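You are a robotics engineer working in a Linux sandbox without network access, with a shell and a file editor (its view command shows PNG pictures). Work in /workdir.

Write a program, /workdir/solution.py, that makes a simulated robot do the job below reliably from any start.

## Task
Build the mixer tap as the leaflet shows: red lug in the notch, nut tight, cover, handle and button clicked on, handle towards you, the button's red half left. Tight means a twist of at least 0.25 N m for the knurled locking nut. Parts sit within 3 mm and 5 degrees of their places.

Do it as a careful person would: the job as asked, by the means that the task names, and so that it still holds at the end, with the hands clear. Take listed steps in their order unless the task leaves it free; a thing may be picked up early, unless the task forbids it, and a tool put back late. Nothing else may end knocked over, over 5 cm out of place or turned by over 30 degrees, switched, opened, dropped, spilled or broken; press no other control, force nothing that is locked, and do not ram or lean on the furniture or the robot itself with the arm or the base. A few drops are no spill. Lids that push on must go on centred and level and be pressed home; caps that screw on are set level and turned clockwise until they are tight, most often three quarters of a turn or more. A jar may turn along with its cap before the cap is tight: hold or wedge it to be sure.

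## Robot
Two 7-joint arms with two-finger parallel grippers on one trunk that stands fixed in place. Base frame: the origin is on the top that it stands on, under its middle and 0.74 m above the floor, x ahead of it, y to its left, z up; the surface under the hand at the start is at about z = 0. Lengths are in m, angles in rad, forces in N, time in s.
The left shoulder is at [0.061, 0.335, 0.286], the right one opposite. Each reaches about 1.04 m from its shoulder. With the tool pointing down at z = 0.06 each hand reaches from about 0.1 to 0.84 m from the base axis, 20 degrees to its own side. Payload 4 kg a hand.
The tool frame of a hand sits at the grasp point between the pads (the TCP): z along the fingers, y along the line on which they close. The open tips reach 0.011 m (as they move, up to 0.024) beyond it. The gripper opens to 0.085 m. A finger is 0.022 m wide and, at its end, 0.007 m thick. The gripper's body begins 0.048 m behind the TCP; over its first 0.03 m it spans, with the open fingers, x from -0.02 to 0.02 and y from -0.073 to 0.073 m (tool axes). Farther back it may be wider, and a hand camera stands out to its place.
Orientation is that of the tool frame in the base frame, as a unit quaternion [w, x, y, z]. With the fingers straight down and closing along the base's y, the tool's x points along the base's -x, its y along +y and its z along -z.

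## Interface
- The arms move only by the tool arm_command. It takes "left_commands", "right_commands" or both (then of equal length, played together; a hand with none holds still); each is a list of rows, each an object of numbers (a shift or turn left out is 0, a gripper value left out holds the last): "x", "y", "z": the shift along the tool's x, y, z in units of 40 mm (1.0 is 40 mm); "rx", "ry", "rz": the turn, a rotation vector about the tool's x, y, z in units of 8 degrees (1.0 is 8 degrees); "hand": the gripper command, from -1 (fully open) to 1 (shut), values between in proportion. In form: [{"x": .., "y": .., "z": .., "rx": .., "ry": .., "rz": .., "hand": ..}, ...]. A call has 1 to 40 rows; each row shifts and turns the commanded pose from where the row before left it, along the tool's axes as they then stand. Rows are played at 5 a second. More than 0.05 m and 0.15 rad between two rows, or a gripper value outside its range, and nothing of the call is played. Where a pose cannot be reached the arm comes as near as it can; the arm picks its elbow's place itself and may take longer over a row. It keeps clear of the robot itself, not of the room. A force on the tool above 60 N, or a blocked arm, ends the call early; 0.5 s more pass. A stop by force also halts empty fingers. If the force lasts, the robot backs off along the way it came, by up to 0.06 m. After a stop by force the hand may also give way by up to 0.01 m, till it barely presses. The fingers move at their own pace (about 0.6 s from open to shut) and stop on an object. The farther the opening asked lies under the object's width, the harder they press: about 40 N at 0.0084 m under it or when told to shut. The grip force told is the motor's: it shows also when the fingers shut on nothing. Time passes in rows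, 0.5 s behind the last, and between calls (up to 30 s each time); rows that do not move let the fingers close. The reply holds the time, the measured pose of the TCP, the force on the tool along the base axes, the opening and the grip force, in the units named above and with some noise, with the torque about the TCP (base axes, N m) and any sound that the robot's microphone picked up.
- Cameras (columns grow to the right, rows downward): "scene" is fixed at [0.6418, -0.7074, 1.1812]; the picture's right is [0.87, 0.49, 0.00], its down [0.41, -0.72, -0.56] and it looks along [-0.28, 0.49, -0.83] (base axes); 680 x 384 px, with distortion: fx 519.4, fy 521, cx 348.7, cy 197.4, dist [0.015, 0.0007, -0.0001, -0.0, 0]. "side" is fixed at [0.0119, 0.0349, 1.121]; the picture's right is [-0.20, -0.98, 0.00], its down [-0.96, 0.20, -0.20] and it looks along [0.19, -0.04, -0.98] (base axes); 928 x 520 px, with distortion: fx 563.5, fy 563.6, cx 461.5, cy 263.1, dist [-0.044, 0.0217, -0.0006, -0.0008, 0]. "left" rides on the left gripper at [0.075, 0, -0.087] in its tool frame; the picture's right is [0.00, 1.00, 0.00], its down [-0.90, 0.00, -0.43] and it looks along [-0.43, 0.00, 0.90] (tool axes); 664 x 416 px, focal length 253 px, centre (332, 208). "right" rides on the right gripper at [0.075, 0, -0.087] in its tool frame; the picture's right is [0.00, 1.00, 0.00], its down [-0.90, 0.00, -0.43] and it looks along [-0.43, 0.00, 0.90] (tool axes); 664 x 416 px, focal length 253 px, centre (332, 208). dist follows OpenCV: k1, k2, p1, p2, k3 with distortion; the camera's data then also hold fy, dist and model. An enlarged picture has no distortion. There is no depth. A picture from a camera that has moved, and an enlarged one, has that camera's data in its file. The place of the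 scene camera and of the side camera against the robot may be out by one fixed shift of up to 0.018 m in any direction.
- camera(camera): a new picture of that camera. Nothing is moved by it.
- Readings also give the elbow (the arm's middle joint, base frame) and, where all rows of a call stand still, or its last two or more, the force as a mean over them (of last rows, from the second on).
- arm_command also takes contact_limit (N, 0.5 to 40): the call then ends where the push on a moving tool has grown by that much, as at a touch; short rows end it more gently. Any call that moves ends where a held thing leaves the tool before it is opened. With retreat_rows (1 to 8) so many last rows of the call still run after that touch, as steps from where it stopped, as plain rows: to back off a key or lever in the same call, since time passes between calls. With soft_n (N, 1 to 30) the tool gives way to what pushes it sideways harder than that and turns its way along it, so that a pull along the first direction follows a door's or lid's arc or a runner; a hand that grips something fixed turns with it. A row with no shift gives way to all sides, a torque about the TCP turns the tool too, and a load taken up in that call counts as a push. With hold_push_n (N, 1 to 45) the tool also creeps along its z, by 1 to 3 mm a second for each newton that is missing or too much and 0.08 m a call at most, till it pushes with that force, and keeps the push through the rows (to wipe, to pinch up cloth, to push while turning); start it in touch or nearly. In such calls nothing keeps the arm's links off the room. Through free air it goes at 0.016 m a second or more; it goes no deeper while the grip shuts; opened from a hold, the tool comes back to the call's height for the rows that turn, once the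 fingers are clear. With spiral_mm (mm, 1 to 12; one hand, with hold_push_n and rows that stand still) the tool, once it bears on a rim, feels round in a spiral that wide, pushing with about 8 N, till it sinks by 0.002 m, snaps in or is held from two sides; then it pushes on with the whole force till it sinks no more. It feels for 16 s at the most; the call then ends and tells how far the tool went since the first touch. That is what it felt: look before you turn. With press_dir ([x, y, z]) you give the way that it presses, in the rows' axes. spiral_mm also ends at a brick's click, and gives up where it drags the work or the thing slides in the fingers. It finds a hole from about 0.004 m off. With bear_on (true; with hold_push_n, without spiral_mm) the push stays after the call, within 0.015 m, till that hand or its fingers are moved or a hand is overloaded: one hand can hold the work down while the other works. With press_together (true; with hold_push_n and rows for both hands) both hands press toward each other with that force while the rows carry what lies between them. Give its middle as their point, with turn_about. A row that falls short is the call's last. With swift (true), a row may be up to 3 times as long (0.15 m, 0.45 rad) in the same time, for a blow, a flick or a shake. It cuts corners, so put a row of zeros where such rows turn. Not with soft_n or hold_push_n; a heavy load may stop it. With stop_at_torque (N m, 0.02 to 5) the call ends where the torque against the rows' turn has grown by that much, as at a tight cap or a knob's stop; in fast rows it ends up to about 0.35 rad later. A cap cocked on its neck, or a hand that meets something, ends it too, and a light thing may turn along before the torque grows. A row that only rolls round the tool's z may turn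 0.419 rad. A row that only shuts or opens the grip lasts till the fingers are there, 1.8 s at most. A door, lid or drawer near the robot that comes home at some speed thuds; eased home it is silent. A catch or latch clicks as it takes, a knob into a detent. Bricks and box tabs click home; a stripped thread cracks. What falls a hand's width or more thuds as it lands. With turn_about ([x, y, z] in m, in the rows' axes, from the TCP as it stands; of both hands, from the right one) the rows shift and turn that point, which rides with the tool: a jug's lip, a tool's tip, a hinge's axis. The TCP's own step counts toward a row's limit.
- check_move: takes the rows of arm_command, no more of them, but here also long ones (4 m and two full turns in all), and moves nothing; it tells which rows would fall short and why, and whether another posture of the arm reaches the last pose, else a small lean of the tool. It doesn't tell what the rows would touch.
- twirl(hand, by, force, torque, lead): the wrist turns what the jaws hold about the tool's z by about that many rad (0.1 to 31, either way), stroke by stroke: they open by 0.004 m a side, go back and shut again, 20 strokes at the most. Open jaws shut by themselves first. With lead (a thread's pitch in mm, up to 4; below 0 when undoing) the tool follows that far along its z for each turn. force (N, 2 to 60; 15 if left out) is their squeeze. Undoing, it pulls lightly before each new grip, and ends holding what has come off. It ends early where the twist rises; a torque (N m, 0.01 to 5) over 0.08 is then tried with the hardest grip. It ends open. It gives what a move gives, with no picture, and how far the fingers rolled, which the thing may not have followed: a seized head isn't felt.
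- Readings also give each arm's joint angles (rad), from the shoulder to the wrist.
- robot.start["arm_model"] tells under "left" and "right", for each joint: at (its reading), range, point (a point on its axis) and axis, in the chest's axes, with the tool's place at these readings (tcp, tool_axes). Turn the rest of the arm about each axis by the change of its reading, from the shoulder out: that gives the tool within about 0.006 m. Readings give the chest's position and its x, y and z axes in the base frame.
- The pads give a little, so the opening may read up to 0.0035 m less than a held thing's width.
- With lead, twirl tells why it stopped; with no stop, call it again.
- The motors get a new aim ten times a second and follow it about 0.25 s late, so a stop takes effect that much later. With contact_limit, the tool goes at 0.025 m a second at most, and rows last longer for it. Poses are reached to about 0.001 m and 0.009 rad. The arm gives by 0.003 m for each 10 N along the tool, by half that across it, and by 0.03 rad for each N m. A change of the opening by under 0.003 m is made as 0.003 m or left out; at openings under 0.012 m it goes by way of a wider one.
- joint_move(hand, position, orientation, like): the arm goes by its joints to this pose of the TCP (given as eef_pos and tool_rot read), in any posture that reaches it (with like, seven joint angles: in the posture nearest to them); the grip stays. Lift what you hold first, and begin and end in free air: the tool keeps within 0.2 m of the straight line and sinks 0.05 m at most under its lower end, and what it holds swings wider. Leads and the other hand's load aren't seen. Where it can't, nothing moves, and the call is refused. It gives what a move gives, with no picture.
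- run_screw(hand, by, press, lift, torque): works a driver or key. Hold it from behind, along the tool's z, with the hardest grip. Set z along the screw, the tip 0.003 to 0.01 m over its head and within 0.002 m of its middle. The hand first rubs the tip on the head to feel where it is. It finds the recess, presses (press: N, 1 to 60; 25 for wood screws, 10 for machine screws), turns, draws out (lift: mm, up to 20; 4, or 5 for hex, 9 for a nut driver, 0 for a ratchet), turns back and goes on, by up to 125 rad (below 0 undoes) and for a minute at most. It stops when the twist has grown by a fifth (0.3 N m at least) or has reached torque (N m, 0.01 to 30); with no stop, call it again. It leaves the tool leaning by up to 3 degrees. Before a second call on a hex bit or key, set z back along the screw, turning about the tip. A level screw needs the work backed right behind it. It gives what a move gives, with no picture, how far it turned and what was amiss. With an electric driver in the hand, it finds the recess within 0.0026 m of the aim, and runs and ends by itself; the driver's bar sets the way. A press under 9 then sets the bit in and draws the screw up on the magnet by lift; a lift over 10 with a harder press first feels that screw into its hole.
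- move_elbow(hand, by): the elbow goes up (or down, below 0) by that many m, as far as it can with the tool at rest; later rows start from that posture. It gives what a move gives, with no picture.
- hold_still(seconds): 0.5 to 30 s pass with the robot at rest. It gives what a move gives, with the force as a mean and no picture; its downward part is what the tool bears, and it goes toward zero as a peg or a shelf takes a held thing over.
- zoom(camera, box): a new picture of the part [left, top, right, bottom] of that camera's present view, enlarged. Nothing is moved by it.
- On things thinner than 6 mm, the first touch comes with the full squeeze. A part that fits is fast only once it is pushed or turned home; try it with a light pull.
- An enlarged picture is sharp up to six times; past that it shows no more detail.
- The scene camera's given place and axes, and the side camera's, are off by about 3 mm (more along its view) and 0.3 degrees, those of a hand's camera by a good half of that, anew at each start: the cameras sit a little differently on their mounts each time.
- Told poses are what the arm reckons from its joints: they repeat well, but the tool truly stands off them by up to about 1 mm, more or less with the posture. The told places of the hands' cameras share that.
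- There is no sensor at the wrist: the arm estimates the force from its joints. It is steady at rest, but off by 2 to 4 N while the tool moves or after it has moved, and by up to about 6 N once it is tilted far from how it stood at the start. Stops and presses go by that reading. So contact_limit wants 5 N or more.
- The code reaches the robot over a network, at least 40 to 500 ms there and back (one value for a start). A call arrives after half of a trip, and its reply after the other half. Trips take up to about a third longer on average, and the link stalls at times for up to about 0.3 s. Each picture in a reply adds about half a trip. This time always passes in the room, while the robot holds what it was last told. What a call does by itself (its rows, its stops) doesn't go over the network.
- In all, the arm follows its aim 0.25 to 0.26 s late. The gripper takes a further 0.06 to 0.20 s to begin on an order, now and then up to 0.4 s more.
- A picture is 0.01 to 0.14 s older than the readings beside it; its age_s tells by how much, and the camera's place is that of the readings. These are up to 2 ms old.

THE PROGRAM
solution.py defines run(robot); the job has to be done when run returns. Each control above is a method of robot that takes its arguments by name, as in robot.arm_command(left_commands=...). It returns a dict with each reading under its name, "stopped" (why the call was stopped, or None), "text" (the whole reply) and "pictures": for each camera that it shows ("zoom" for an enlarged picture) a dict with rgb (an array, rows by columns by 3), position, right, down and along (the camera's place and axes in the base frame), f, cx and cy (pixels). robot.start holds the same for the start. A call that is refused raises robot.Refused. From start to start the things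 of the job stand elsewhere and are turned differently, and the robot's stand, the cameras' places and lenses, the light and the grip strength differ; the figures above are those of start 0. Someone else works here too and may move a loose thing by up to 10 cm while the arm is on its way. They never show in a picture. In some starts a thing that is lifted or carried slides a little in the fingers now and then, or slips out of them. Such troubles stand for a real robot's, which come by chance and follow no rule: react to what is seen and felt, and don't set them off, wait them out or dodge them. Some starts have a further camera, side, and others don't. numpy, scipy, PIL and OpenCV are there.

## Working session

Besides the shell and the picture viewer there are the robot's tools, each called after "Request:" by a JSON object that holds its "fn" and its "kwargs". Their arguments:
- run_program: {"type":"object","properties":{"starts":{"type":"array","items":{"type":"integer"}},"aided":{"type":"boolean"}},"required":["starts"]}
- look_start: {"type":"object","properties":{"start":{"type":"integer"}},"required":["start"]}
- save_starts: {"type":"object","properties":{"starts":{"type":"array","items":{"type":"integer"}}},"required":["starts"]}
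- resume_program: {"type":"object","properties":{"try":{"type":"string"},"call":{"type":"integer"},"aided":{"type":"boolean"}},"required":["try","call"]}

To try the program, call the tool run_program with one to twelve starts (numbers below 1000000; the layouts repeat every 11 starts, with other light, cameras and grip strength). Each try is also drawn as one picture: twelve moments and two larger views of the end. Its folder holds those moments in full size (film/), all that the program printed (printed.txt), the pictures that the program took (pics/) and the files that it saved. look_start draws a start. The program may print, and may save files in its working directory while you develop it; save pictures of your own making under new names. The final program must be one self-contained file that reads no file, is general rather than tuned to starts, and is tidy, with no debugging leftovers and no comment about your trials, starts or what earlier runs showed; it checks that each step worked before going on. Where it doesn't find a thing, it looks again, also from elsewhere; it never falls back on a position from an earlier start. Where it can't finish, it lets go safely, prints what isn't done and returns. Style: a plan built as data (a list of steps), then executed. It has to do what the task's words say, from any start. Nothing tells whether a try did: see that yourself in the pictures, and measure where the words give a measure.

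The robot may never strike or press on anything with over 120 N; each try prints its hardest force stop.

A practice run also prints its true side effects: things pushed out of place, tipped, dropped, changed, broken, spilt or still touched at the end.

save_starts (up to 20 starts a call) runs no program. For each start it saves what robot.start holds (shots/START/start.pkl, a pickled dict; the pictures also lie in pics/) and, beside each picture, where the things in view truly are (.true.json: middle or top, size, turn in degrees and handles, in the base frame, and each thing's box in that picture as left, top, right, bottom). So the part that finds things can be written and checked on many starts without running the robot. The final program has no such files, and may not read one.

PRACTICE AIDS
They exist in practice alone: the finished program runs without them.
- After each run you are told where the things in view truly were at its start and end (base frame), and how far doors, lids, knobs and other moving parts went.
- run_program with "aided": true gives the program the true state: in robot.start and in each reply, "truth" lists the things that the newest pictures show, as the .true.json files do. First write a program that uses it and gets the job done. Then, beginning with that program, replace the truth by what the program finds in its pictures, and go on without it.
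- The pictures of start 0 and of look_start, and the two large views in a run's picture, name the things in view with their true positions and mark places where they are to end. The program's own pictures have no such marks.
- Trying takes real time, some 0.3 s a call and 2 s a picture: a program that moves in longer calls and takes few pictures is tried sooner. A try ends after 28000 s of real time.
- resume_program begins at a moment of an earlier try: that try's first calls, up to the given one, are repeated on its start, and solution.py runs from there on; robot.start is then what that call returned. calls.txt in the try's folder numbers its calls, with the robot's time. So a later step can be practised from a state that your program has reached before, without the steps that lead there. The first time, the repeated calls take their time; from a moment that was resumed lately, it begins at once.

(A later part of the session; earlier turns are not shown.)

```bash
cd /workdir && cat src/70_scout.py src/75_seeker.py
```

```text
# ---------------------------------------------------------------- knowing where things are

STATIONS = (((0.25, -0.14), 180), ((0.25, -0.14), 0), ((0.27, 0.26), 180), ((0.27, 0.26), 0))
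MORE_STATIONS = (((0.2, 0.45), 0), ((0.12, 0.17), 0), ((0.12, -0.17), 0), ((0.25, -0.45), 0), ((0.25, 0.05), 90),
                 ((0.25, 0.05), -90), ((0.42, 0.45), 180), ((0.42, -0.35), 180), ((0.38, 0.05), 180),
                 ((0.0, 0.17), 90), ((0.0, -0.17), -90), ((0.1, 0.55), -90), ((0.1, -0.55), 90))
STATION_HEIGHT = 0.36


@dataclass(frozen=True, eq=False)
class Seat:
    """Where a part goes: the heights of its underside (mm) as it meets the tap and when home, and its turn."""
    kind: Kind
    meets: float
    home: float
    turn: float = 0
    press: float = 45       # the opening of the fingers when their tips press it down

    def on(self, tap):
        return raised(tap @ turned(self.turn * DEG), self.home * MM)


@dataclass(eq=False)
class Part:
    seat: Seat
    kind: Kind
    pose: np.ndarray = None         # None while it is held or lost
    last_place: np.ndarray = None
    mounted: bool = False
    clicked: bool = False
    covered: bool = False           # by the parts above it
    askew: bool = False             # it lies in none of the ways that KINDS describes

    @property
    def name(self):
        return self.kind.name

    def lose(self, place):
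        self.pose, self.last_place, self.mounted, self.askew = None, place, False, False

    def pillars(self):
        if self.pose is None:
            return np.zeros((0, 8))
        ends = carried(self.pose, [(0, 0, 0), (0, 0, self.kind.height * MM)])
        radius = self.kind.radius * MM + np.linalg.norm(np.diff(ends[:, :2], axis=0)) / 2
        return np.vstack([pillar(ends.mean(0), radius, *np.sort(ends[:, 2])),
                          pillars_of(carried_balls(self.pose, self.kind.limb_balls))])


class Scout(Mover):
    """Finds the tap and the parts."""

    def __init__(self, robot, seats):
        super().__init__(robot)
        self.parts, self.tap = {seat: Part(seat, seat.kind) for seat in seats}, None
        self.woodwork, self.brackets = [], []

    def loose(self):
        return [part for part in self.parts.values() if not part.mounted]

    def things(self, but=None, stack=True):
        """The tap's body and the parts; without the stack, only the limbs of what is mounted."""
        body = [pillar(self.tap[:3, 3], BODY.radius * MM, 0, BODY.height * MM)] if stack and self.tap is not None else []
        return np.vstack(body + [part.pillars()[int(part.mounted and not stack):]
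                                 for part in self.parts.values() if part is not but])

    def pillars(self, but=None, stack=True):
        return np.vstack([self.frame_parts, *self.woodwork, *self.brackets, self.things(but, stack)])

    def stack_height(self):
        return max([BODY.height] + [part.seat.home + part.kind.height for part in self.parts.values() if part.mounted]) * MM

    def look_down(self, place, yaw):
        """A view from above at a station, by whichever arm gets there best."""
        dx, dy, turn = grid((0, -0.04, 0.04), (0, -0.04, 0.04), np.array([0, -15, 15, -40, 40]) * DEG)
        poses = hands_down(np.column_stack([place[0] + dx, place[1] + dy, np.full(len(dx), STATION_HEIGHT)]),
                           yaw * DEG + turn)[:, None]
        arm = self.take(route for arm in self.arms for route in routes(
            arm, poses, hand_balls(FULL_OPENING), self.frame_parts, self.room, 10 * np.hypot(dx, dy) + 2 * np.abs(turn))).arm
        if arm.opening < FULL_OPENING - 5 * MM:
            arm.set_opening(FULL_OPENING)
        wide = arm.picture()
        self.room.add(wide)
        return View.from_above([wide] + arm.tiles())

    def scour(self, stations):
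        """Yields the view from each station that can be reached, once the loose parts that show have been noted."""
        found = []
        for station in stations:
            try:
                view = self.look_down(*station)
            except Setback:
                continue
            names = [part.name for part in self.loose()] + [BODY.name] * (self.tap is None)
            found += [each for each in sightings(view, names) if not self.through_tap(each)]
            self.note(agreed(found, names), view)
            yield view

    def through_tap(self, sighting):
        return (self.tap is not None and sighting.kind is not BODY
                and sighting.miss(carried(self.tap, bar((0, 0, 0.06), (0, 0, 0.12)))) < 15 * MM)

    def note(self, seen, view):
        unseen = self.loose()
        for sighting in seen:
            if sighting.kind is BODY:
                self.tap = self.facing_robot(sighting.pose, view)
                continue
            part = min((part for part in unseen if part.name == sighting.kind.name),
                       key=lambda part: 0.04 if part.pose is None else apart(part.pose, sighting.pose)[0])
            part.kind, part.pose = sighting.kind, sighting.pose
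            unseen.remove(part)

    @staticmethod
    def facing_robot(pose, view):
        """The tap's frame, its x square to the block's long side and towards the robot: the side of the notch."""
        guesses = [pose @ turned(angle * DEG) for angle in range(0, 180, 2)]
        block, _ = refine([view], BLOCK, scan(view, BLOCK, guesses, 5 * MM), (2 * MM, 2 * MM, MM, 1e-4, 1e-4, 0.05))
        towards = np.arctan2(-pose[1, 3], -pose[0, 3])
        angle = towards + wrapped(heading(block) - towards, np.pi)
        return frame(pose[:3, 3] * [1, 1, 0], spin(2, angle))

    def survey(self):
        missing = [BODY.name]
        for count, _ in enumerate(self.scour(STATIONS + MORE_STATIONS), 1):
            missing = [part.name for part in self.loose() if part.pose is None] + [BODY.name] * (self.tap is None)
            self.note_fixtures()
            if count >= len(STATIONS) and not missing:
                return
        raise Missing("not found: " + ", ".join(missing))

    def note_fixtures(self):
        """The rest under the thin rings, the tap's block, and the brackets that hold it."""
        self.woodwork = [pillar(part.pose[:3, 3], 3 * MM, 0, height, heading(part.pose), (0.042, width))
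                         for part in self.loose() if part.kind.rise == REST_HEIGHT
                         for height, width in ((0.012, 0.013), (0.006, 0.018))]
        if self.tap is not None:
            self.woodwork.append(pillar(self.tap[:3, 3], 3 * MM, 0, 0.03, heading(self.tap), (0.052, 0.072)))
            self.brackets = [pillar(place, 3 * MM, 0, 0.005, heading(self.tap), (0.009, 0.009))
                             for place in carried(self.tap, [(0, -0.085, 0), (0, 0.085, 0)])]
        self.room.leave_out(self.pillars())

    def measure_body(self):
        for arm in self.arms:
            self.calibrate(arm)
        self.tap[:3, 3] = np.mean([arm.tap[:3, 3] for arm in self.arms], axis=0)

    def calibrate(self, arm):
        """Looks at the body's rim from several sides, to learn how the camera sits and where the arm finds the tap."""
        tour = ((0, CARRY_HEIGHT), (0, 0.15), (55, 0.2), (110, 0.15), (110, 0.25))
        poses = np.array([[hands_down(self.tap[:3, 3] + UP * height, yaw + turn * DEG) for turn, height in tour]
                          for yaw in YAWS])
        route = self.take(routes(arm, poses, hand_balls(FULL_OPENING), self.pillars(), self.room))
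        arm.mount, body, cameras, rims, blocks = np.zeros(6), self.tap, [], [], []
        for pose in route.poses:
            arm.move(pose)
            view = arm.zoom(carried(body, BODY.top)[0], 0.036)
            body, quality = sighted(view, BODY, body, 10 * MM)
            if quality > 0.35:
                cameras.append(view.pose)
                rims.append(np.linalg.solve(view.pose, body @ np.append(BODY.top, 1))[:3])
        if len(rims) < 4:
            raise Setback("the rim of the tap body isn't clear to see")
        rims, cameras = np.array(rims), np.array(cameras)

        def misfit(guess):
            errors = (carried(cameras @ twist(guess[:6]), rims[:, None])[:, 0] - guess[6:]) / (0.002 * rims[:, 2:])
            return np.hstack([errors.ravel(), guess[:3] / (2 * MM), guess[3:6] / 0.003, (guess[8] - BODY.top[2]) / MM])

        fit = least_squares(misfit, np.append(np.zeros(6), self.tap[:3, 3] + BODY.top), x_scale=MM, loss="soft_l1")
        arm.mount, arm.tap = fit.x[:6], frame(fit.x[6:] - BODY.top, self.tap[:3, :3])

    def look_closely(self, arm, part):
        """Renews the part's pose from a close picture; tells whether it lies as it was thought to."""
        before, lay = part.pose, part.kind
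        view = arm.zoom(carried(before, lay.top)[0], 0.1 if lay.limb else (lay.radius + 22) * MM)
        flat = before @ np.linalg.inv(lay.stance)
        best = max((lying(view, kind, flat @ kind.stance, 14 * MM) for kind in KINDS if kind.name == lay.name),
                   key=lambda each: each.score)
        if best.score < 0.3:
            part.lose(before[:3, 3])
            return False
        part.kind, part.pose = best.kind, best.pose
        if not lay.marks and abs(wrapped(heading(best.pose) - heading(before))) > np.pi / 2:
            part.pose = part.pose @ turned(np.pi)
        distance, angle = apart(before, part.pose)
        return best.kind is lay and distance < 16 * MM and angle < 14 * DEG

    @staticmethod
    def still_there(arm, part):
        view = arm.zoom(carried(part.pose, part.kind.top)[0], (part.kind.radius + 22) * MM)
        outline = SOLIDS[part.name].outline if part.askew else part.kind.outline
        return refine([view], outline, part.pose, (MM, MM, MM, 0.01, 0.01, 0.01))[1] > 0.25

    def stand_over(self, tips, opening, bias=0.0, yaws=YAWS, aside=np.zeros(3)):
        """Sets a hand upright on the tap's axis, or aside from it, with its finger tips at this height."""
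        choices = []
        for arm in self.arms:
            tools = hands_down(arm.tap[:3, 3] + aside + UP * (tips + tip_reach(opening)), yaws)
            choices += routes(arm, np.stack([at_least(tools, CARRY_HEIGHT), tools], axis=1), hand_balls(opening),
                              self.pillars(stack=False), self.room, bias + 0.5 * (arm is not self.worker))
        route = self.take(choices)
        route.arm.set_opening(opening)
        route.arm.move(raised(route.poses[1], 0.02))
        route.arm.settle(route.poses[1])
        return route.arm

    def inspect(self, part, from_elsewhere=False):
        """Finds a part on the tap; returns by how much it stands above its seat (mm) and is turned from it (degrees)."""
        seat, arm = part.seat, self.worker
        stack = [each.seat.home + each.kind.height for each in self.parts.values() if each.mounted and part.covered]
        above = max(seat.home + seat.kind.height, BODY.height, *stack) * MM + 0.05
        travel = (seat.meets - seat.home) * MM
        self.rise(arm, above)
        if arm.opening < 50 * MM:
            arm.set_opening(FULL_OPENING)
        for view_number in range(3):
            if view_number or from_elsewhere:
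                arm = self.stand_over(above, FULL_OPENING, 3 * (np.abs(wrapped(YAWS - heading(arm.aim))) < 1))
            expected = seat.on(arm.tap)
            view = arm.zoom(carried(raised(expected, 0.6 * travel), seat.kind.top)[0], 0.09 if seat.kind.limb else 0.05)
            pose, quality = (swivelled(view, seat.kind, expected) if part.covered
                             else seated(view, seat.kind, expected, travel + 8 * MM))
            excess = (pose[2, 3] - expected[2, 3]) / MM
            if quality > 0.4 and excess > -2.8:
                part.pose, part.mounted = pose, True
                return excess, wrapped(heading(pose) - heading(expected)) / DEG * bool(seat.kind.marks)
        part.lose(self.tap[:3, 3])
        raise Setback(f"the {part.name} isn't to be seen on the tap")


# ---------------------------------------------------------------- finding a part that was lost

MOST_LOOKS = 12


class Seeker(Scout):
    """Finds a part again that was moved or dropped, whichever way it lies now."""

    def find_again(self, part):
        place, tried = part.last_place[:2], []
        towards = np.arctan2(place[1], place[0]) / DEG
        others = sorted(STATIONS + MORE_STATIONS, key=lambda station: np.linalg.norm(station[0] - place))
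        over_tap = np.linalg.norm(place - self.tap[:2, 3]) < 0.06
        on_tap = [self.tap[:3, 3] + UP * (self.stack_height() - 0.035)] * int(over_tap)
        for view in self.scour([(place, towards), (place, towards + 180), *others]):
            upright, part.pose = [] if part.pose is None else [part.pose[:3, 3] * [1, 1, 0]], None
            for spot in upright + self.odd_spots(view, part) + on_tap:
                if len(tried) < MOST_LOOKS and all(np.linalg.norm(spot - other) > 0.7 * SPOT_REACH for other in tried):
                    tried.append(spot)
                    if self.examine(part, spot):
                        self.room.leave_out(self.pillars())
                        return
        raise Missing(f"not found: {part.name}")

    def odd_spots(self, view, part, count=2):
        """Places where a view from above shows the part's colour, and nothing that is known to stand there."""
        small = view.shrunk(1 / 3)
        colour = SOLIDS[part.name].colour(small.rgb)
        pixels = np.argwhere(colour > 0.5)
        sights = balls([small.on_level(pixels[:, ::-1], height) for height in np.arange(0.003, 0.4, 0.012)], 0)
        new = (self.room.gaps(sights) > 0).all(0)
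        arms = [pillars_of(arm.all_balls(arm.joints)) for arm in self.arms]
        new[new] = (gaps(sights[:, new], np.vstack([self.frame_parts, *self.brackets, self.things(), *arms])) > 4 * MM).all(0)
        marked = np.zeros_like(colour)
        marked[tuple(pixels[new].T)] = 1
        spread = np.hypot(part.kind.radius, part.kind.height / 2) / 3
        areas, spots = cv2.GaussianBlur(marked, (0, 0), spread) * 2 * np.pi * spread ** 2, []
        for _ in range(count):
            _, area, _, pixel = cv2.minMaxLoc(areas)
            if area > 1.5 * spread:
                spots.append(small.on_level(pixel, 0.02) * [1, 1, 0])
            cv2.circle(areas, pixel, int(2.5 * spread), 0, -1)
        return spots

    def look_round(self, spot, radius):
        """Close views of the spot from three sides."""
        height, yaw, turn, side = grid((0.1, 0.14, 0.19), YAWS, np.array([100, 60, 30]) * DEG, range(5))
        aside = np.vstack([(0, 0, 0), circle(0.05, count=4)])[side]
        poses = hands_down((spot + aside + UP * height[:, None])[:, None], yaw[:, None] + np.outer(turn, (0, 0, 1, 2)))
        poses[:, 0] = at_least(poses[:, 0], CARRY_HEIGHT)
        sights = balls(np.linspace(spot + UP * 0.05, (poses[:, 1:] @ CAMERA)[..., :3, 3], 12), 5 * MM)
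        bias = 8 * height - 1.5 * turn + 0.5 * (side > 0) + (gaps(sights, self.things()) < 0).any(0).sum(-1)
        route = self.take(route for arm in self.arms for route in routes(
            arm, poses, hand_balls(FULL_OPENING), self.pillars(), self.room, bias + 0.3 * (arm is not self.worker)))
        if route.arm.opening < FULL_OPENING - 5 * MM:
            route.arm.set_opening(FULL_OPENING)
        for pose in route.poses[1:]:
            route.arm.move(pose)
            yield route.arm.zoom(spot + UP * 0.02, radius)

    def examine(self, part, spot):
        """Tells whether the part lies on the spot or up to some 35 mm above it, and notes how."""
        kind = part.seat.kind
        try:
            views = list(self.look_round(spot, 0.105 if kind.limb else kind.radius * MM + 0.045))
        except Setback:
            return False
        tube = np.append(self.tap[:2, 3], [min(self.stack_height(), BODY.height * MM), 0.022])
        pose, quality = tumbled(views, kind, spot, spot[2] + np.arange(3) * 0.014, tube, self.things())
        if quality < 0.4:
            return False
        part.kind, part.pose, part.askew = kind, pose, True
        flat = frame(pose[:3, 3] * [1, 1, 0], spin(2, heading(pose)))
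        usual = max((lying(view, lay, flat @ lay.stance, 3 * MM) for lay in KINDS if lay.name == kind.name for view in views),
                    key=lambda each: each.score)
        if usual.score > 0.3 and apart(usual.pose, pose)[0] < 4 * MM and usual.pose[:3, 2] @ pose[:3, 2] > np.cos(8 * DEG):
            part.kind, part.pose, part.askew = usual.kind, usual.pose, False
        return True
```

```bash
cd /workdir && cat src/80_hands.py src/85_job.py src/90_plan.py
```

```text
# ---------------------------------------------------------------- taking parts and putting them down

SQUEEZE = 12 * MM
LOOK_BACK, HOVER = 70 * MM, 12 * MM
CLEAR_OF_PARTS = 0.085
LOWEST_TCP = 0.09       # below this the palm would meet the top of the tap body


@dataclass
class Load:
    """A part in a hand; held is its pose in the tool frame."""
    arm: Arm
    part: Part
    grip: Grip
    held: np.ndarray
    unfit: bool = False     # it can't be mounted as it is held
    offers: int = 0

    @property
    def pose(self):
        return self.arm.pose @ self.held

    @property
    def tips(self):
        """The height of the fingers' lowest corner in the part's frame, in mm."""
        corners = [(x * MM, 0, tip_reach(self.grip.width * MM)) for x in (-11, 11)]
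        return carried(np.linalg.inv(self.held), corners)[:, 2].min() / MM

    def tool(self, poses):
        return poses @ np.linalg.inv(self.held)


class Handler(Seeker):
    """Picks parts up, carries them and lets go of them."""

    def __init__(self, robot, seats):
        super().__init__(robot, seats)
        self.load = None

    def ways_on(self, arm, part, held, turns, start=None):
        """Routes that bring a held part onto the tap at one of the turns: from high above it to its lowest."""
        seat = part.seat
        tools = np.array([arm.tap @ turned(turn) for turn in turns]) @ np.linalg.inv(held)
        lowest = at_least(raised(tools, seat.home * MM), LOWEST_TCP)
        hover = raised(tools, seat.meets * MM + HOVER)
        poses = np.stack([at_least(raised(hover, 0.04), CARRY_HEIGHT), hover, lowest], axis=1)
        return routes(arm, poses, hand_balls(part.kind.grip.opening), self.pillars(but=part, stack=False), self.room,
                      cargo=carried_balls(held, part.kind.limb_balls), start=start)

    def ways_to(self, tools, hand, pillars, bias):
        """Routes of either arm to the tool poses, from a place to look from, and up again."""
        look = tools @ frame((0, 0, -LOOK_BACK))
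        for arm in self.arms:
            poses = np.stack([arm.overhead(look, CARRY_HEIGHT), look, tools, arm.overhead(tools, CARRY_HEIGHT)], axis=1)
            yield from routes(arm, poses, hand, pillars, self.room, bias)[:24]

    def grasps(self, part):
        """Routes to the part, rated by how well the arm can then also bring it to its seat."""
        grip = part.kind.grip
        grips, leans = grip.poses()
        turns = [part.seat.turn * DEG] if part.kind.marks else YAWS[::4]
        for route in self.ways_to(part.pose @ grips, hand_balls(grip.opening), self.pillars(but=part), 3 * np.abs(leans)):
            for onward in self.ways_on(route.arm, part, np.linalg.inv(grips[route.choice]), turns, route.joints[-1])[:1]:
                yield replace(route, cost=route.cost + onward.cost, choice=grip)

    def rescues(self, part):
        """Routes to a part that lies askew, rated by how near to upright the hand can then set it down."""
        solid, pillars = SOLIDS[part.name], np.vstack([self.pillars(but=part), part.pillars()[1:]])
        for waist in solid.waists:
            (grips, off_centre), hand = waist.poses(), hand_balls(waist.opening)
            spheres = carried_balls(part.pose @ grips, np.vstack([hand, hand_balls(waist.width * MM)]))
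            clear = (spheres[..., 2] - TABLE_MARGIN * spheres[..., 3]).min(-1) > (-1 if waist.felt else 2) * MM
            clear &= (part.pose @ grips)[:, 2, 2] < -0.2
            if clear.any():
                tools, landings = part.pose @ grips[clear], solid.landings(grips[clear], hand)
                leans = np.arccos(-tools[:, 2, 2]) ** 2 + np.arccos(-(landings @ grips[clear])[:, 2, 2]) ** 2
                bias = 12 * np.arccos(landings[:, 2, 2]) + leans + 0.1 * off_centre[clear]
                yield from (replace(route, choice=waist) for route in self.ways_to(tools, hand, pillars, bias))

    def fetch(self, part):
        """Takes the part so that it can be mounted; one that lies askew is first set upright."""
        for _ in range(6):
            if part.pose is None:
                self.find_again(part)
            route = self.take(self.rescues(part) if part.askew else self.grasps(part))
            load = Load(route.arm, part, route.choice, np.linalg.solve(route.poses[2], part.pose), unfit=part.askew)
            load.arm.set_opening(load.grip.opening)
            load.arm.move(route.poses[1])
            if not (part.askew or self.look_closely(load.arm, part)):
                continue
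            back = 0.045 if part.askew else min(0.045, (part.kind.height - load.grip.tips + 4) * MM)
            load.arm.settle(load.tool(part.pose) @ frame((0, 0, -back)))
            if self.still_there(load.arm, part):
                self.grasp(load)
                if not load.unfit:
                    return
                self.set_down()
            elif part.askew:
                part.lose(part.pose[:3, 3])
        raise Setback(f"the {part.name} isn't where it was seen")

    def grasp(self, load):
        arm, part, grip = load.arm, load.part, load.grip
        goal = load.tool(part.pose)
        arm.line(raised(goal, -4 * MM * grip.felt), step=(2 if grip.felt else 4) * MM, contact_limit=6)
        if (goal - arm.pose)[:3, 3] @ goal[:3, 2] > 2.5 * MM:
            arm.line(arm.aim @ frame((0, 0, -0.04)))
            part.lose(part.pose[:3, 3])
            raise Setback(f"the fingers met something on their way to the {part.name}")
        arm.set_opening(grip.width * MM - SQUEEZE)
        load.held = np.linalg.solve(arm.pose, part.pose)
        self.load, part.pose = load, None
        arm.loaded, arm.cargo = True, carried_balls(load.held, part.kind.limb_balls)
        self.feel_hold()
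        arm.line(raised(arm.aim, 0.035), step=8 * MM)
        self.feel_hold()

    def low_way(self, goal, lift, extra_turn):
        """Tool poses that take the load straight to above the goal, just clear of loose parts and of the tap."""
        start, shares = self.load.pose, np.linspace(0, 1, 16)
        turn = Rotation.from_matrix(goal[:3, :3] @ start[:3, :3].T).as_rotvec()
        places = np.linspace(start[:3, 3], goal[:3, 3], len(shares))
        from_tap = np.linalg.norm(places[:, :2] - self.tap[:2, 3], axis=1)
        over_tap = max(self.stack_height(), self.load.part.seat.meets * MM) + HOVER + 5 * MM
        places[:, 2] = lift + np.interp(from_tap, (0.07, 0.2), (over_tap, CLEAR_OF_PARTS))
        rotations = spin(2, extra_turn * shares) @ Rotation.from_rotvec(np.outer(shares, turn)).as_matrix() @ start[:3, :3]
        return self.load.tool(np.array([frame(*each) for each in zip(places, rotations)]))

    def carry(self, choices):
        """Takes the load to above the second pose of one of the routes; low where that is clear, so it can't fall far."""
        load, arm, kind = self.load, self.load.arm, self.load.part.seat.kind
        ways = list(product(choices[:8], (0, 0.04, 0.09), (0, -2 * np.pi, 2 * np.pi)))
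        if ways:
            paths = np.array([self.low_way(route.poses[1] @ load.held, lift, turn) for route, lift, turn in ways])
            rims = np.vstack([circle(kind.radius - 6, height, 10) for height in (6, kind.height - 6)]) * MM
            moving = np.vstack([hand_balls(arm.opening), arm.cargo, carried_balls(load.held, balls(rims, 6 * MM))])
            bias = np.array([route.cost - choices[0].cost + 8 * lift + 0.05 * abs(turn) for route, lift, turn in ways])
            for path in routes(arm, paths, moving, self.pillars(), self.room, bias)[:5]:
                route = ways[path.choice][0]
                if path.cost < 4 and np.abs(path.joints[0] - arm.joints).max() < 2:
                    self.make_way(arm, np.vstack([path.joints[::3], route.joints[1:]]))
                    if "fall short" not in arm.check([*path.poses, *route.poses[1:]]):
                        arm.follow(path.poses)
                        return route
        return self.take(choices)

    def feel_hold(self):
        """Checks by the opening that the part is between the fingers, and as it was taken."""
        load, width = self.load, self.load.grip.width * MM
        if load.arm.opening < max(width - SQUEEZE, 0) + 1.5 * MM:
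            raise Dropped(f"the {load.part.name} isn't in the fingers")
        if not load.unfit and not -4.5 * MM < load.arm.opening - width < 3 * MM:
            load.unfit = True
            raise Setback(f"the {load.part.name} has turned in the fingers")

    def look_at_load(self):
        """Renews the part's pose in the hand; returns by how much it had shifted."""
        self.feel_hold()
        load, kind = self.load, self.load.part.seat.kind
        view = load.arm.zoom(carried(load.pose, kind.top)[0], (kind.radius + (24 if kind.limb else 12)) * MM)
        pose, quality = gripped(view, kind, load.pose, load.arm.pose)
        shift = apart(pose, load.pose)[0]
        if quality < 0.35:
            raise Setback(f"the {kind.name} isn't clear to see in the fingers")
        load.held = np.linalg.solve(load.arm.pose, pose)
        return shift

    def let_go(self, mounted):
        load, self.load = self.load, None
        load.arm.loaded, load.arm.cargo = False, NO_BALLS
        load.part.pose, load.part.mounted = load.part.seat.on(load.arm.tap) if mounted else load.pose, mounted
        load.arm.set_opening(load.grip.opening)

    def set_down(self, reserved=NO_BALLS):
        """Sets the load on bare table, away from the reserved balls: upright, or as near to that as the hand can."""
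        load, kind = self.load, self.load.part.seat.kind
        arm, pillars, hand = load.arm, np.vstack([self.pillars(), pillars_of(reserved)]), hand_balls(load.grip.opening)
        landing = SOLIDS[kind.name].landings(np.linalg.inv(load.held)[None], hand)[0]
        dx, dy, turn = grid(*[np.arange(-0.3, 0.31, 0.03)] * 2, YAWS[::3])
        spots = np.column_stack([load.pose[0, 3] + dx, load.pose[1, 3] + dy, np.zeros(len(dx))])
        space = np.minimum(self.room.gaps(balls(spots, 0)), np.min([beside(spots, each) for each in pillars], axis=0))
        chosen = np.flatnonzero(space > kind.radius * MM + 0.035)
        tools = load.tool(np.reshape([frame(spots[index], spin(2, turn[index])) for index in chosen], (-1, 4, 4)) @ landing)
        bias = (4 * np.hypot(dx, dy)[chosen] + 25 * np.maximum(0.1 - space[chosen], 0)
                + 0.3 * np.abs(tools[:, :3, 1] - arm.aim[:3, 1]).sum(-1))
        route = self.carry(routes(arm, np.stack([arm.overhead(tools, CARRY_HEIGHT), tools], axis=1),
                                  hand, pillars, self.room, bias, arm.cargo))
        arm.move(raised(route.poses[1], 0.025), step=0.025)
        arm.line(raised(route.poses[1], -3 * MM), step=2 * MM, contact_limit=6)
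        self.let_go(mounted=False)
        load.part.kind, load.part.pose = kind, route.poses[1] @ load.held
        if load.unfit:
            load.part.lose(load.part.pose[:3, 3])
        arm.line(arm.aim @ frame((0, 0, -0.05)), step=0.01)

    def recover(self, setback):
        """After a setback: notes where a dropped part left the hand, and regrips one that doesn't go on."""
        load = self.load
        if load and isinstance(setback, Dropped):
            over_tap = np.linalg.norm((load.pose - self.tap)[:2, 3]) < 0.015
            self.let_go(mounted=over_tap)
            if not over_tap:
                load.part.lose(load.pose[:3, 3])
        elif load and (load.unfit or load.offers > 1):
            self.set_down()


# ---------------------------------------------------------------- building the tap

TIGHT, THREAD_PITCH, THREAD_START = 0.45, 1.5, 114
CLICK_FORCE = 38


class Job(Handler):
    """The steps of the plan; each may be called again after a setback."""

    def offer(self, part):
        """Brings the part to just above where it meets the tap; returns its place there at height zero."""
        if self.load is None:
            self.fetch(part)
        load, seat = self.load, part.seat
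        load.offers += 1
        turns = [seat.turn * DEG] if seat.kind.marks else YAWS
        route = self.carry(self.ways_on(load.arm, part, load.held, turns))
        self.feel_hold()
        place = load.arm.tap @ turned(turns[route.choice])
        load.arm.move(raised(route.poses[1], 5 * MM), step=0.025)
        for _ in range(3):
            shift = self.look_at_load()
            load.arm.settle(load.tool(raised(place, (seat.meets + 5) * MM)))
            if shift < 2 * MM:
                break
        return place

    def lower(self, place, height, force, step=2 * MM):
        """Lowers the load to the height (mm) or till it meets this force; returns the height that it came to."""
        load = self.load
        load.arm.line(load.tool(raised(place, height * MM)), step=step, contact_limit=force)
        return (load.pose[2, 3] - place[2, 3]) / MM

    def enter(self, place, height, slack):
        """Lowers the load to within slack of the height (mm); where it bears on a rim, feels for the way in."""
        load = self.load
        if self.lower(place, height - 2, 7) > height + slack:
            load.arm.feel_round(7)
            reached = load.pose[2, 3] - place[2, 3]
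            if reached / MM > height + slack:
                raise Setback(f"the {load.part.name} doesn't go on")
            load.held = np.linalg.solve(load.arm.pose, raised(place, reached))

    def confirm(self, part, height=2.5, turn=3.5):
        """Checks that the part is within this height (mm) and turn (degrees) of its seat, by a second look if need be."""
        for from_elsewhere in False, True:
            excess, twisted = self.inspect(part, from_elsewhere)
            if excess < height and abs(twisted) < turn:
                return
        raise Setback(f"the {part.name} sits {excess:.0f} mm high and {twisted:.0f} degrees round")

    def press(self, part, force):
        """Presses the part down with the finger tips, from where it was last seen."""
        seat = part.seat
        face = seat.kind.height * MM
        arm = self.stand_over(part.pose[2, 3] + face + seat.kind.radius * MM * tilt(part.pose) + 5 * MM, seat.press * MM)
        deepest = seat.home * MM + face + tip_reach(seat.press * MM) - 19 * MM
        arm.line(raised(arm.aim, max(deepest, LOWEST_TCP) - arm.aim[2, 3]), step=MM, contact_limit=force)

    def turn_home(self, part):
        """Looks at a mounted part and turns it to its heading; returns by how much it stands above its seat."""
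        excess, twisted = self.inspect(part)
        if abs(twisted) > 2:
            grip = part.seat.kind.steering or part.seat.kind.grip
            arm = self.stand_over(part.pose[2, 3] + (grip.tips + 1) * MM, grip.opening,
                                  yaws=heading(part.pose) + np.array(grip.turns) * DEG,
                                  aside=spin(2, heading(part.pose))[:, 0] * grip.ahead * MM)
            arm.set_opening(grip.width * MM - 2 * MM)
            arm.line(arm.tap @ turned(-twisted * DEG) @ np.linalg.solve(arm.tap, arm.aim), step=8 * MM)
            arm.set_opening(grip.opening)
            self.confirm(part, height=np.inf)
        return excess

    def unhook(self, part):
        """Pushes the high side of a ring off the body's rim, with the backs of the fingers."""
        arm = self.stand_over((BODY.height + 1) * MM, 0, yaws=np.arctan2(*part.pose[1::-1, 2]) + np.array([90, -90]) * DEG)
        arm.set_opening(26 * MM)

    def tamp(self, part):
        """Presses down a ring that hangs on the tube. Below the fingers' reach, the next ring takes it along."""
        allowed = max(3, LOWEST_TCP / MM - 14 - part.seat.home - part.kind.height)
        excess = self.turn_home(part)
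        if part.pose[2, 3] + BODY.radius * MM * np.tan(tilt(part.pose)) > (BODY.height - 1.5) * MM:
            self.unhook(part)
            excess = self.turn_home(part)
        if excess > allowed:
            self.press(part, 15)
            self.confirm(part, allowed)

    def drop_on(self, part):
        """For the ring that is held by its wall, where a finger stops on the rim. Let go, it slides down."""
        if not part.mounted:
            place, arm = self.offer(part), self.load.arm
            self.lower(place, part.seat.meets - 3, 6, MM)
            arm.line(raised(arm.pose, 0.8 * MM))
            self.let_go(mounted=True)
        self.tamp(part)

    def slide_on(self, part):
        if not part.mounted:
            place, load, seat = self.offer(part), self.load, part.seat
            deepest = max(seat.home + (1.5 - load.tips if load.tips < -1 else -2),
                          (LOWEST_TCP - load.tool(place)[2, 3]) / MM)
            self.enter(place, np.clip(deepest + 2, seat.meets - 7, seat.meets - 3.5), 2)
            if deepest < seat.meets - 12:
                self.lower(place, deepest, 12, 4 * MM)
            self.let_go(mounted=True)
        self.tamp(part)

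    def clear_below(self, spout):
        """Puts aside the parts that would be out of reach under the mounted spout."""
        limb = carried_balls(spout.seat.on(self.tap), spout.kind.limb_balls)
        if self.load:
            self.set_down(limb)
        for part in self.loose():
            if part is not spout and part.pose is None:
                self.find_again(part)
            if part is not spout and np.linalg.norm(limb[:, :2] - part.pose[:2, 3], axis=1).min() < 0.065:
                self.fetch(part)
                self.set_down(limb)

    def key_in(self, part):
        """For the cartridge: where its lug lands on the rim, it is tried a little to either side."""
        if not part.mounted:
            place, seat = self.offer(part), part.seat
            self.enter(place, seat.meets - 10, 3)
            for turn in (0, 4, -4, 8, -8):
                self.load.arm.move(self.load.tool(raised(place @ turned(turn * DEG), (seat.home + 12) * MM)), step=4 * MM)
                if self.lower(place @ turned(turn * DEG), seat.home - 3, 8) < seat.home + 3.5:
                    break
            else:
                raise Setback("the lug doesn't find the notch")
            self.let_go(mounted=True)
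        self.confirm(part)

    def screw_on(self, part):
        if not part.mounted:
            self.enter(self.offer(part), THREAD_START - 2, 5)
            self.let_go(mounted=True)
        excess, _ = self.inspect(part)
        arm = self.stand_over((part.seat.home + excess + NUT.grip.tips) * MM, NUT.grip.opening)
        stopped = arm.twirl(45, THREAD_PITCH, TIGHT)
        self.confirm(part, height=1.8)
        if "torque asked" not in (stopped or ""):
            raise Setback(f"the nut isn't tight: {stopped or 'it keeps turning'}")

    def click_on(self, part):
        seat, clicks = part.seat, sum(arm.clicks for arm in self.arms)
        if not part.mounted:
            self.enter(self.offer(part), seat.home, 4.5)
            self.let_go(mounted=True)
        self.turn_home(part)
        self.press(part, CLICK_FORCE)
        part.clicked |= sum(arm.clicks for arm in self.arms) > clicks
        self.confirm(part)
        if not part.clicked:
            raise Setback(f"the {part.name} didn't click")

    def straighten(self, spout):
        """The spout swivels, and the nut may have taken it along."""
        spout.covered = True
        self.turn_home(spout)

    def withdraw(self):
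        if self.load:
            self.set_down()
        for arm in self.arms:
            self.rise(arm)


# ---------------------------------------------------------------- the plan

@dataclass(frozen=True)
class Step:
    goal: str
    action: object
    seat: Seat = None


SPOUT_SEAT = Seat(SPOUT, 118, 51.5)
PLAN = [
    Step("parts found", Job.survey),
    Step("tap body measured", Job.measure_body),
    Step("gasket on the body", Job.drop_on, Seat(GASKET, 118, 30)),
    Step("plinth ring on the gasket", Job.slide_on, Seat(PLINTH, 118, 34)),
    Step("lower slide ring on", Job.slide_on, Seat(SLIDE, 118, 47)),
    Step("room made for the spout", Job.clear_below, SPOUT_SEAT),
    Step("spout on", Job.slide_on, SPOUT_SEAT),
    Step("upper slide ring on", Job.slide_on, Seat(SLIDE, 118, 101.5)),
    Step("cartridge in, its red lug in the notch", Job.key_in, Seat(CARTRIDGE, 118, 80)),
    Step("nut tight", Job.screw_on, Seat(NUT, 140, 108)),
    Step("spout towards the robot", Job.straighten, SPOUT_SEAT),
    Step("dome cover clicked on", Job.click_on, Seat(DOME, 135, 108, press=34)),
    Step("handle clicked on, towards the robot", Job.click_on, Seat(HANDLE, 152, 135.5, press=0)),
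    Step("button clicked on, red half left", Job.click_on, Seat(BUTTON, 165, 157.3, -90, press=0)),
    Step("hands clear", Job.withdraw),
]
ATTEMPTS = 10


def achieve(job, step):
    """Tries the step till its checks pass; tells whether they did."""
    setback = None
    for _ in range(ATTEMPTS):
        try:
            if setback:
                job.recover(setback)
            step.action(job, *([job.parts[step.seat]] if step.seat else []))
            return True
        except Setback as trouble:
            setback = trouble
            print(f"{step.goal}: {trouble}")
            if isinstance(trouble, Missing):
                break
    return False


def run(robot):
    job = Job(robot, [step.seat for step in PLAN if step.seat])
    for index, step in enumerate(PLAN):
        if not achieve(job, step):
            left = PLAN[index:-1] if achieve(job, PLAN[-1]) else PLAN[index:]
            print("Not done: " + "; ".join(step.goal for step in left))
            return
    print("The tap is built.")
```

```bash
cd /workdir && cat dev/dbg.py dev/hooks.py dev/truth.py dev/w1.py dev/any5.py dev/sum.sh
```

```text
# ---- development helpers
import pickle, time, sys
np.set_printoptions(precision=4, suppress=True, linewidth=200)
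def show(view, items, name=None, scale=1):
    im = cv2.resize(np.clip(view.rgb[..., ::-1],0,255).astype(np.uint8), None, fx=scale, fy=scale, interpolation=cv2.INTER_CUBIC)
    for outline, pose, *bl in items:
        for u in (view.trace(outline, pose, *bl)[1] + .5) * scale - .5:
            cv2.circle(im, tuple(np.round(u * 16).astype(int)), 14, (255, 0, 255), -1, cv2.LINE_AA, 4)
    if name: cv2.imwrite(name + '.png', im)
    return im
def ps(T):
    return f"xyz {np.round(T[:3,3]*1000,2)} head {heading(T)/DEG:.1f} z {np.round(T[:3,2]/DEG,1)[:2]}"
def load_view(path, mount=np.zeros(6)):
    import json
    p = json.load(open(path[:-4] + '.json')); p['rgb'] = cv2.imread(path)[..., ::-1].copy()
    return View.of(p, mount, np.ones(3))

# ---- development hooks
import functools, os
_N=[0];_JOB=[None];_TRUTH={};_CALLS=[0]
import builtins
def _log(*a):
    with open('log.txt','a') as f: builtins.print(*a,file=f)
def print(*a): _log('!!',*a);builtins.print(*a,flush=True)
def _wrapfit(name):
    f=globals()[name]
    @functools.wraps(f)
    def g(view,kind,guess,*a,**k):
        r=f(view,kind,guess,*a,**k)
        if view.size[0]>1000: return r
        P,q=(r.pose,r.score) if isinstance(r,Sighting) else r
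        _N[0]+=1;nm=f"f{_N[0]:03d}_{name}_{kind.name.split()[0]}"
        im=show(view,[(kind.outline,P)]);cv2.imwrite(nm+'.jpg',im,[1,90])
        job=_JOB[0];arm=min(job.arms,key=lambda a:np.linalg.norm((a.pose@CAMERA)[:3,3]-view.eye))
        pickle.dump(dict(rgb=np.clip(view.rgb,0,255).astype(np.uint8),pose=view.pose,f=view.f,centre=view.centre,kind=KINDS.index(kind),guess=guess,args=a,fit=P,q=q,tool=arm.pose,opening=arm.opening),open(nm+'.pkl','wb'))
        _log(f"    {nm} q {q:.2f} {ps(P)} | d {np.round((P[:3,3]-guess[:3,3])*1000,1)} {apart(P,guess)[1]/DEG:.1f}deg")
        return r
    globals()[name]=g
for _n in ('lying','sighted','gripped','seated','swivelled'): _wrapfit(_n)
class _Rb:
    def __init__(s,r): s._r=r
    def __getattr__(s,k):
        f=getattr(s._r,k)
        if not callable(f) or k=='Refused': return f
        def g(**a):
            _CALLS[0]+=1
            try: r=f(**a)
            except s._r.Refused as e:
                _log('    REFUSED',k,e);raise
            if k=='check_move' and 'short' in r['text'] and len(list(a.values())[0])>1: _log('    CHECK',r['text'][:200])
            if k in('arm_command','joint_move','twirl','hold_still'):
                n=a.get('hand') or ('left' if 'left_commands' in a else 'right')
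                ex=" ".join(l for l in r["text"].split("\n") if not l.startswith(("left_","right_","time_s","chest","left joints","right joints"))).strip().replace("the force on the tool changed by as much as was asked; the commanded pose now lies on the row's line, as far along as the tool got","TOUCH")
                o={x:y for x,y in a.items() if x not in('left_commands','right_commands','hand','position','orientation','like')}
                rows=a.get(n+'_commands',[]);hand=[round(x['hand'],2) for x in rows if 'hand' in x]
                if VERBOSE or r['stopped'] or 'sound' in ex or o:
                    _log(f"   #{_CALLS[0]} t{r['time_s']:.0f} {n[0]} {k[:5]}{len(rows)} {o or ''}{hand or ''} p{np.round(np.array(r[n+'_eef_pos'])*1000,1)} F{np.round(r[n+'_force'],1)} w{r[n+'_gripper_width']*1000:.1f} {ex[:300]}")
            return r
        return g
VERBOSE=True
def _wrapm(cls,name,post=None):
    f=getattr(cls,name)
    @functools.wraps(f)
    def g(self,*a,**k):
        r=f(self,*a,**k)
        post(self,r,*a)
        return r
    setattr(cls,name,g)
def _desc(T):
    z=T[:3,2];return f"yaw {heading(T)/DEG:.0f} lean {np.arccos(-z[2])/DEG:.0f}"
_wrapm(Mover,'take',lambda s,r,*a:_log(f"  take {r.arm.name} cost {r.cost:.2f} {_desc(r.poses[-1])} swivel {r.joints[0][2]:.2f}"))
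_wrapm(Scout,'calibrate',lambda s,r,arm:_log('  calib',arm.name,np.round(arm.mount*1000,1),ps(arm.tap)))
_wrapm(Job,'lower',lambda s,r,*a:_log(f'  lower to {a[1]:.1f} -> {r:.1f}'))
_wrapm(Scout,'survey',lambda s,r,*a:_log('  search:',ps(s.tap),'\n'+'\n'.join(f"      {p.kind.name} {p.kind.rise} {ps(p.pose) if p.pose is not None else None}" for p in s.loose())))
def _still(arm,part):
    view = arm.zoom(carried(part.pose, part.kind.top)[0], (part.kind.radius + 22) * MM)
    ol=SOLIDS[part.name].outline if part.askew else part.kind.outline
    P,q=refine([view], ol, part.pose, (MM, MM, MM, 0.01, 0.01, 0.01))
    _N[0]+=1;nm=f"f{_N[0]:03d}_still_{part.name.split()[0]}";cv2.imwrite(nm+'.jpg',show(view,[(ol,P)]),[1,85])
    _log(f"    {nm} q {q:.2f} d {np.round((P[:3,3]-part.pose[:3,3])*1000,1)}");return q>0.25
Scout.still_there=staticmethod(_still)
_achieve=achieve
_wrapm(Scout,'inspect',lambda s,r,p,*a:_log(f'  inspect {p.name} {r[0]:.1f} mm {r[1]:.1f} deg'))
_wrapm(Handler,'carry',lambda s,r,*a:_log(f'  carried, tcp z {s.load.arm.aim[2,3]:.3f} {_desc(r.poses[-1])}'))
_tumbled=tumbled
def tumbled(views,kind,spot,levels,tube,pillars):
    t0=time.time();P,q=_tumbled(views,kind,spot,levels,tube,pillars);_N[0]+=1;nm=f"f{_N[0]:03d}_tumbled_{kind.name.split()[0]}"
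    cv2.imwrite(nm+'.jpg',np.hstack([show(v,[] if P is None else [(SOLIDS[kind.name].outline,P,tube)])[:,100:-100] for v in views]),[1,85])
    pickle.dump(dict(views=[(np.clip(v.rgb,0,255).astype(np.uint8),v.pose,v.f,v.centre) for v in views],args=(KINDS.index(kind),spot,levels,tube,pillars),fit=P,q=q),open(nm+'.pkl','wb'))
    _log(f"    {nm} q {q:.2f} spot {np.round(spot*1000)} "+('' if P is None else f"xyz {np.round(P[:3,3]*1000)} tilt {tilt(P)/DEG:.0f}")+f" {time.time()-t0:.0f}s");return P,q
_wrapm(Seeker,'odd_spots',lambda s,r,v,p:(_log('  odd spots',np.round(np.reshape(r,(-1,3))[:,:2]*1000).tolist()),cv2.imwrite(f'mosaic{_CALLS[0]}.jpg',show(v,[]))))
_wrapm(Seeker,'examine',lambda s,r,p,spot:_log('  examine',r,'askew' if p.askew else ''))
_set_down=Handler.set_down
def _sd(self,*a):
    l=self.load;_log(f"  set down at tilt {tilt(SOLIDS[l.part.name].landings(np.linalg.inv(l.held)[None],hand_balls(l.grip.opening))[0])/DEG:.0f} from {tilt(l.pose)/DEG:.0f}");_set_down(self,*a)
Handler.set_down=_sd
def _state(job):
    return dict(woodwork=job.woodwork,brackets=job.brackets,tap=job.tap,parts=[(KINDS.index(p.kind),p.pose,p.last_place,p.mounted,p.clicked) for p in job.parts.values()],
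        arms=[(a.mount,a.tap,a.gain) for a in job.arms],worker=job.arms.index(job.worker),room=(job.room.free,job.room.known),start={k:job.robot.start[k] for k in('arm_model','pictures')})
def achieve(job,step):
    _JOB[0]=job;i=PLAN.index(step)
    if RESUME and i<RESUME[1]: return True
    if RESUME and i==RESUME[1]:
        st=_ST[0];job.tap=st['tap'];job.worker=job.arms[st['worker']]
        for p,(k,*r) in zip(job.parts.values(),st['parts']): p.kind=KINDS[k];p.pose,p.last_place,p.mounted,p.clicked=r
        for a,x in zip(job.arms,st['arms']): a.mount,a.tap,a.gain=x
        job.room.free,job.room.known=st['room'];job.note_fixtures();job.woodwork=st.get('woodwork',job.woodwork)
    if RESUME and i==RESUME[1]: TWEAK(job)
    import gzip;pickle.dump(_state(job),gzip.open(f'state{i}.pkl','wb',1))
    _log(f"=== {i} {step.goal} (call {_CALLS[0]}, t {job.arms[0].readings['time_s']:.0f}, real {time.time()-_T0:.0f})")
    if STOP is not None and i>=STOP: return True
    return _achieve(job,step)
_run=run;_ST=[None];_T0=time.time()
RESUME=None;STOP=None;TWEAK=lambda job:None
def run(robot):
    if RESUME:
        import gzip;_ST[0]=pickle.load(gzip.open(f'/workdir/{RESUME[0]}/state{RESUME[1]}.pkl','rb'));robot.start.update(_ST[0]['start'])
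    _run(_Rb(robot))
START=int(os.getcwd().rsplit('start',1)[-1]) if 'start' in os.getcwd() else 0
LAYOUT={0:'033_start33',1:'031_start23',2:'031_start24',3:'033_start36',4:'033_start37',5:'033_start38',6:'033_start39',7:'027_start7',8:'027_start8',9:'027_start9',10:'031_start21'}
def quick_survey(job):
    import gzip;st=pickle.load(gzip.open(f'/workdir/runs/{LAYOUT[START%11]}/state1.pkl','rb'));job.tap=st['tap']
    for p,(k,*r) in zip(job.parts.values(),st['parts']): p.kind=KINDS[k];p.pose,p.last_place,p.mounted,p.clicked=r
    job.room.free,job.room.known=st['room'];job.note_fixtures()
def quick(): PLAN[0]=Step('quick',quick_survey)
NAMES={'base gasket':'gasket','plinth ring':'plinth ring','slide ring':'slide ring','swivel spout':'spout','valve cartridge':'cartridge','knurled locking nut':'nut','dome cover':'dome cover','tap handle':'handle','hot and cold button':'button'}
def truths(job,name,near):
    out=[]
    for cam in (job.worker.name,'scene',job.other(job.worker).name):
        tr=job.robot.camera(camera=cam).get('truth') or []
        out+=[t for t in (tr.values() if isinstance(tr,dict) else tr) if NAMES.get(t['name'])==name]
        if out and name!='slide ring': break
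    return min(out,key=lambda t:np.linalg.norm(np.array(t['centre'][:2])-near[:2])) if out else None
def true_pose(t):
    k=[k for k in KINDS if k.name==NAMES[t['name']]][0];c=np.array(t['centre'],float);y=t['yaw']*DEG
    if k is SPOUT:
        R=spin(2,y-90*DEG)@spin(1,(12.3 if t['tilt']>6 else t['tilt'])*DEG);return ([k for k in KINDS if k.name=='spout'][t['tilt']>6],frame(c-R@[0.077,0,0.037],R))
    if k is HANDLE:
        R=spin(2,y-90*DEG);return k,frame(c-R@[0.0345,0,0.017],R)
    return k,frame([c[0],c[1],t['foot_top_z'][0]],spin(2,y-90*DEG if k is CARTRIDGE else y+np.pi))
import random
random.seed(START);quick();STOP=3
class Fumbled(Exception): pass
def _follow(self,poses):
    job=_JOB[0];rows=[];at=[]
    for a,b in zip([self.aim,*poses],poses):
        r=self.rows(a,b,0.03);rows+=r;at+=[b@job.load.held]*len(r)
    ok=[i for i in range(len(rows)) if np.linalg.norm((at[i]-job.tap)[:2,3])>0.09+0.04*bool(job.load.part.kind.limb)] or [0]
    k=random.choice(ok);rows=rows[:k+3];rows[k]['hand']=float(1-2*(job.load.grip.width+8)*MM/FULL_OPENING)
    for f in range(0,len(rows),40): self.loaded=False;self.play(rows[f:f+40])
    self.aim=self.pose;raise Fumbled(at[k])
def experiment(job):
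    Arm.follow=_follow
    for part in [job.parts[PLAN[i].seat] for i in (8,6,12,13,11,9,3,2)]:
        for rep in range(6):
            try:
                job.fetch(part);load=job.load
                turns=[part.seat.turn*DEG] if part.kind.marks else YAWS
                job.carry(job.ways_on(load.arm,part,load.held,turns));print(part.name,'joint move');job.set_down();break
            except Fumbled as e:
                at=e.args[0]
                if job.load: job.let_go(False)
                job.rise(job.worker,0.2);t=truths(job,part.name,at[:3,3])
                if t is None: print(part.name,'from',np.round(at[:3,3]*1000),'unseen');part.lose(at[:3,3]);break
                k,P=true_pose(t);good=t['tilt']<(14 if part.name=='spout' else 3) and abs(P[2,3])<0.008
                print(part.name,'from z',round(at[2,3]*1000),'tilt',t['tilt'],'z',t['centre'][2],'moved',np.round(np.linalg.norm((P-at)[:2,3])*1000),'ok' if good else f'BAD {t["centre"]} call {_CALLS[0]}')
                if not good: part.pose=frame(np.array(t['centre'])*[1,1,0]);break
                part.kind,part.pose=k,P
            except Setback as e:
                print(part.name,e)
                if isinstance(e,Missing): break
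                try: job.recover(e)
                except Fumbled: job.let_go(False)
    raise SystemExit
PLAN[2]=Step('exp',lambda job,part:experiment(job),PLAN[2].seat)
exec(open('/workdir/dev/odd.py').read())
job=load_job('048_start1',2);d=ODD[0]
class FA:
    def __init__(s,b): s.b=b;s.joints=None
    def all_balls(s,j): return s.b
ims=[]
for p,ab in d['stations']:
    v=unpack(p);job.arms=[FA(b) for b in ab];im=show(v,[])
    for b in job.brackets+job.woodwork:
        c=np.array([[sx*(b[6]+b[3]),sy*(b[7]+b[3]),b[2]+b[4]] for sx,sy in((1,1),(1,-1),(-1,-1),(-1,1))])
        cv2.polylines(im,[v.project(carried(frame((b[0],b[1],0),spin(2,b[5])),c)).astype(np.int32)],True,(0,255,255))
    for part in job.loose(): part.pose=None if part.name not in('slide ring',) else part.pose
    for part in job.loose():
        if part.name in('spout','slide ring','dome cover','handle'): continue
        t0=time.time()
        for s in job.odd_spots(v,part,6 if part.name=='plinth ring' else 2):
            u=tuple(v.project(s+UP*0.02).astype(int));cv2.drawMarker(im,u,(255,0,255),0,14,2);cv2.putText(im,part.name[:3],u,0,0.7,(255,255,0),2)
    ims.append(im[100:-100,100:-100])
print(time.time()-t0);sheet(ims,2,'my/spots.png',(800,800))
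#!/bin/bash
# short view of a run's log
for r in "$@"; do echo "##### $r"; grep -v "^   #\|^      \|^  take\|^    f0.._sighted" $r/log.txt | cut -c1-150 | awk '/^    f/{printf "%s:%s ", $1,$3; next} {print}' ; done
```

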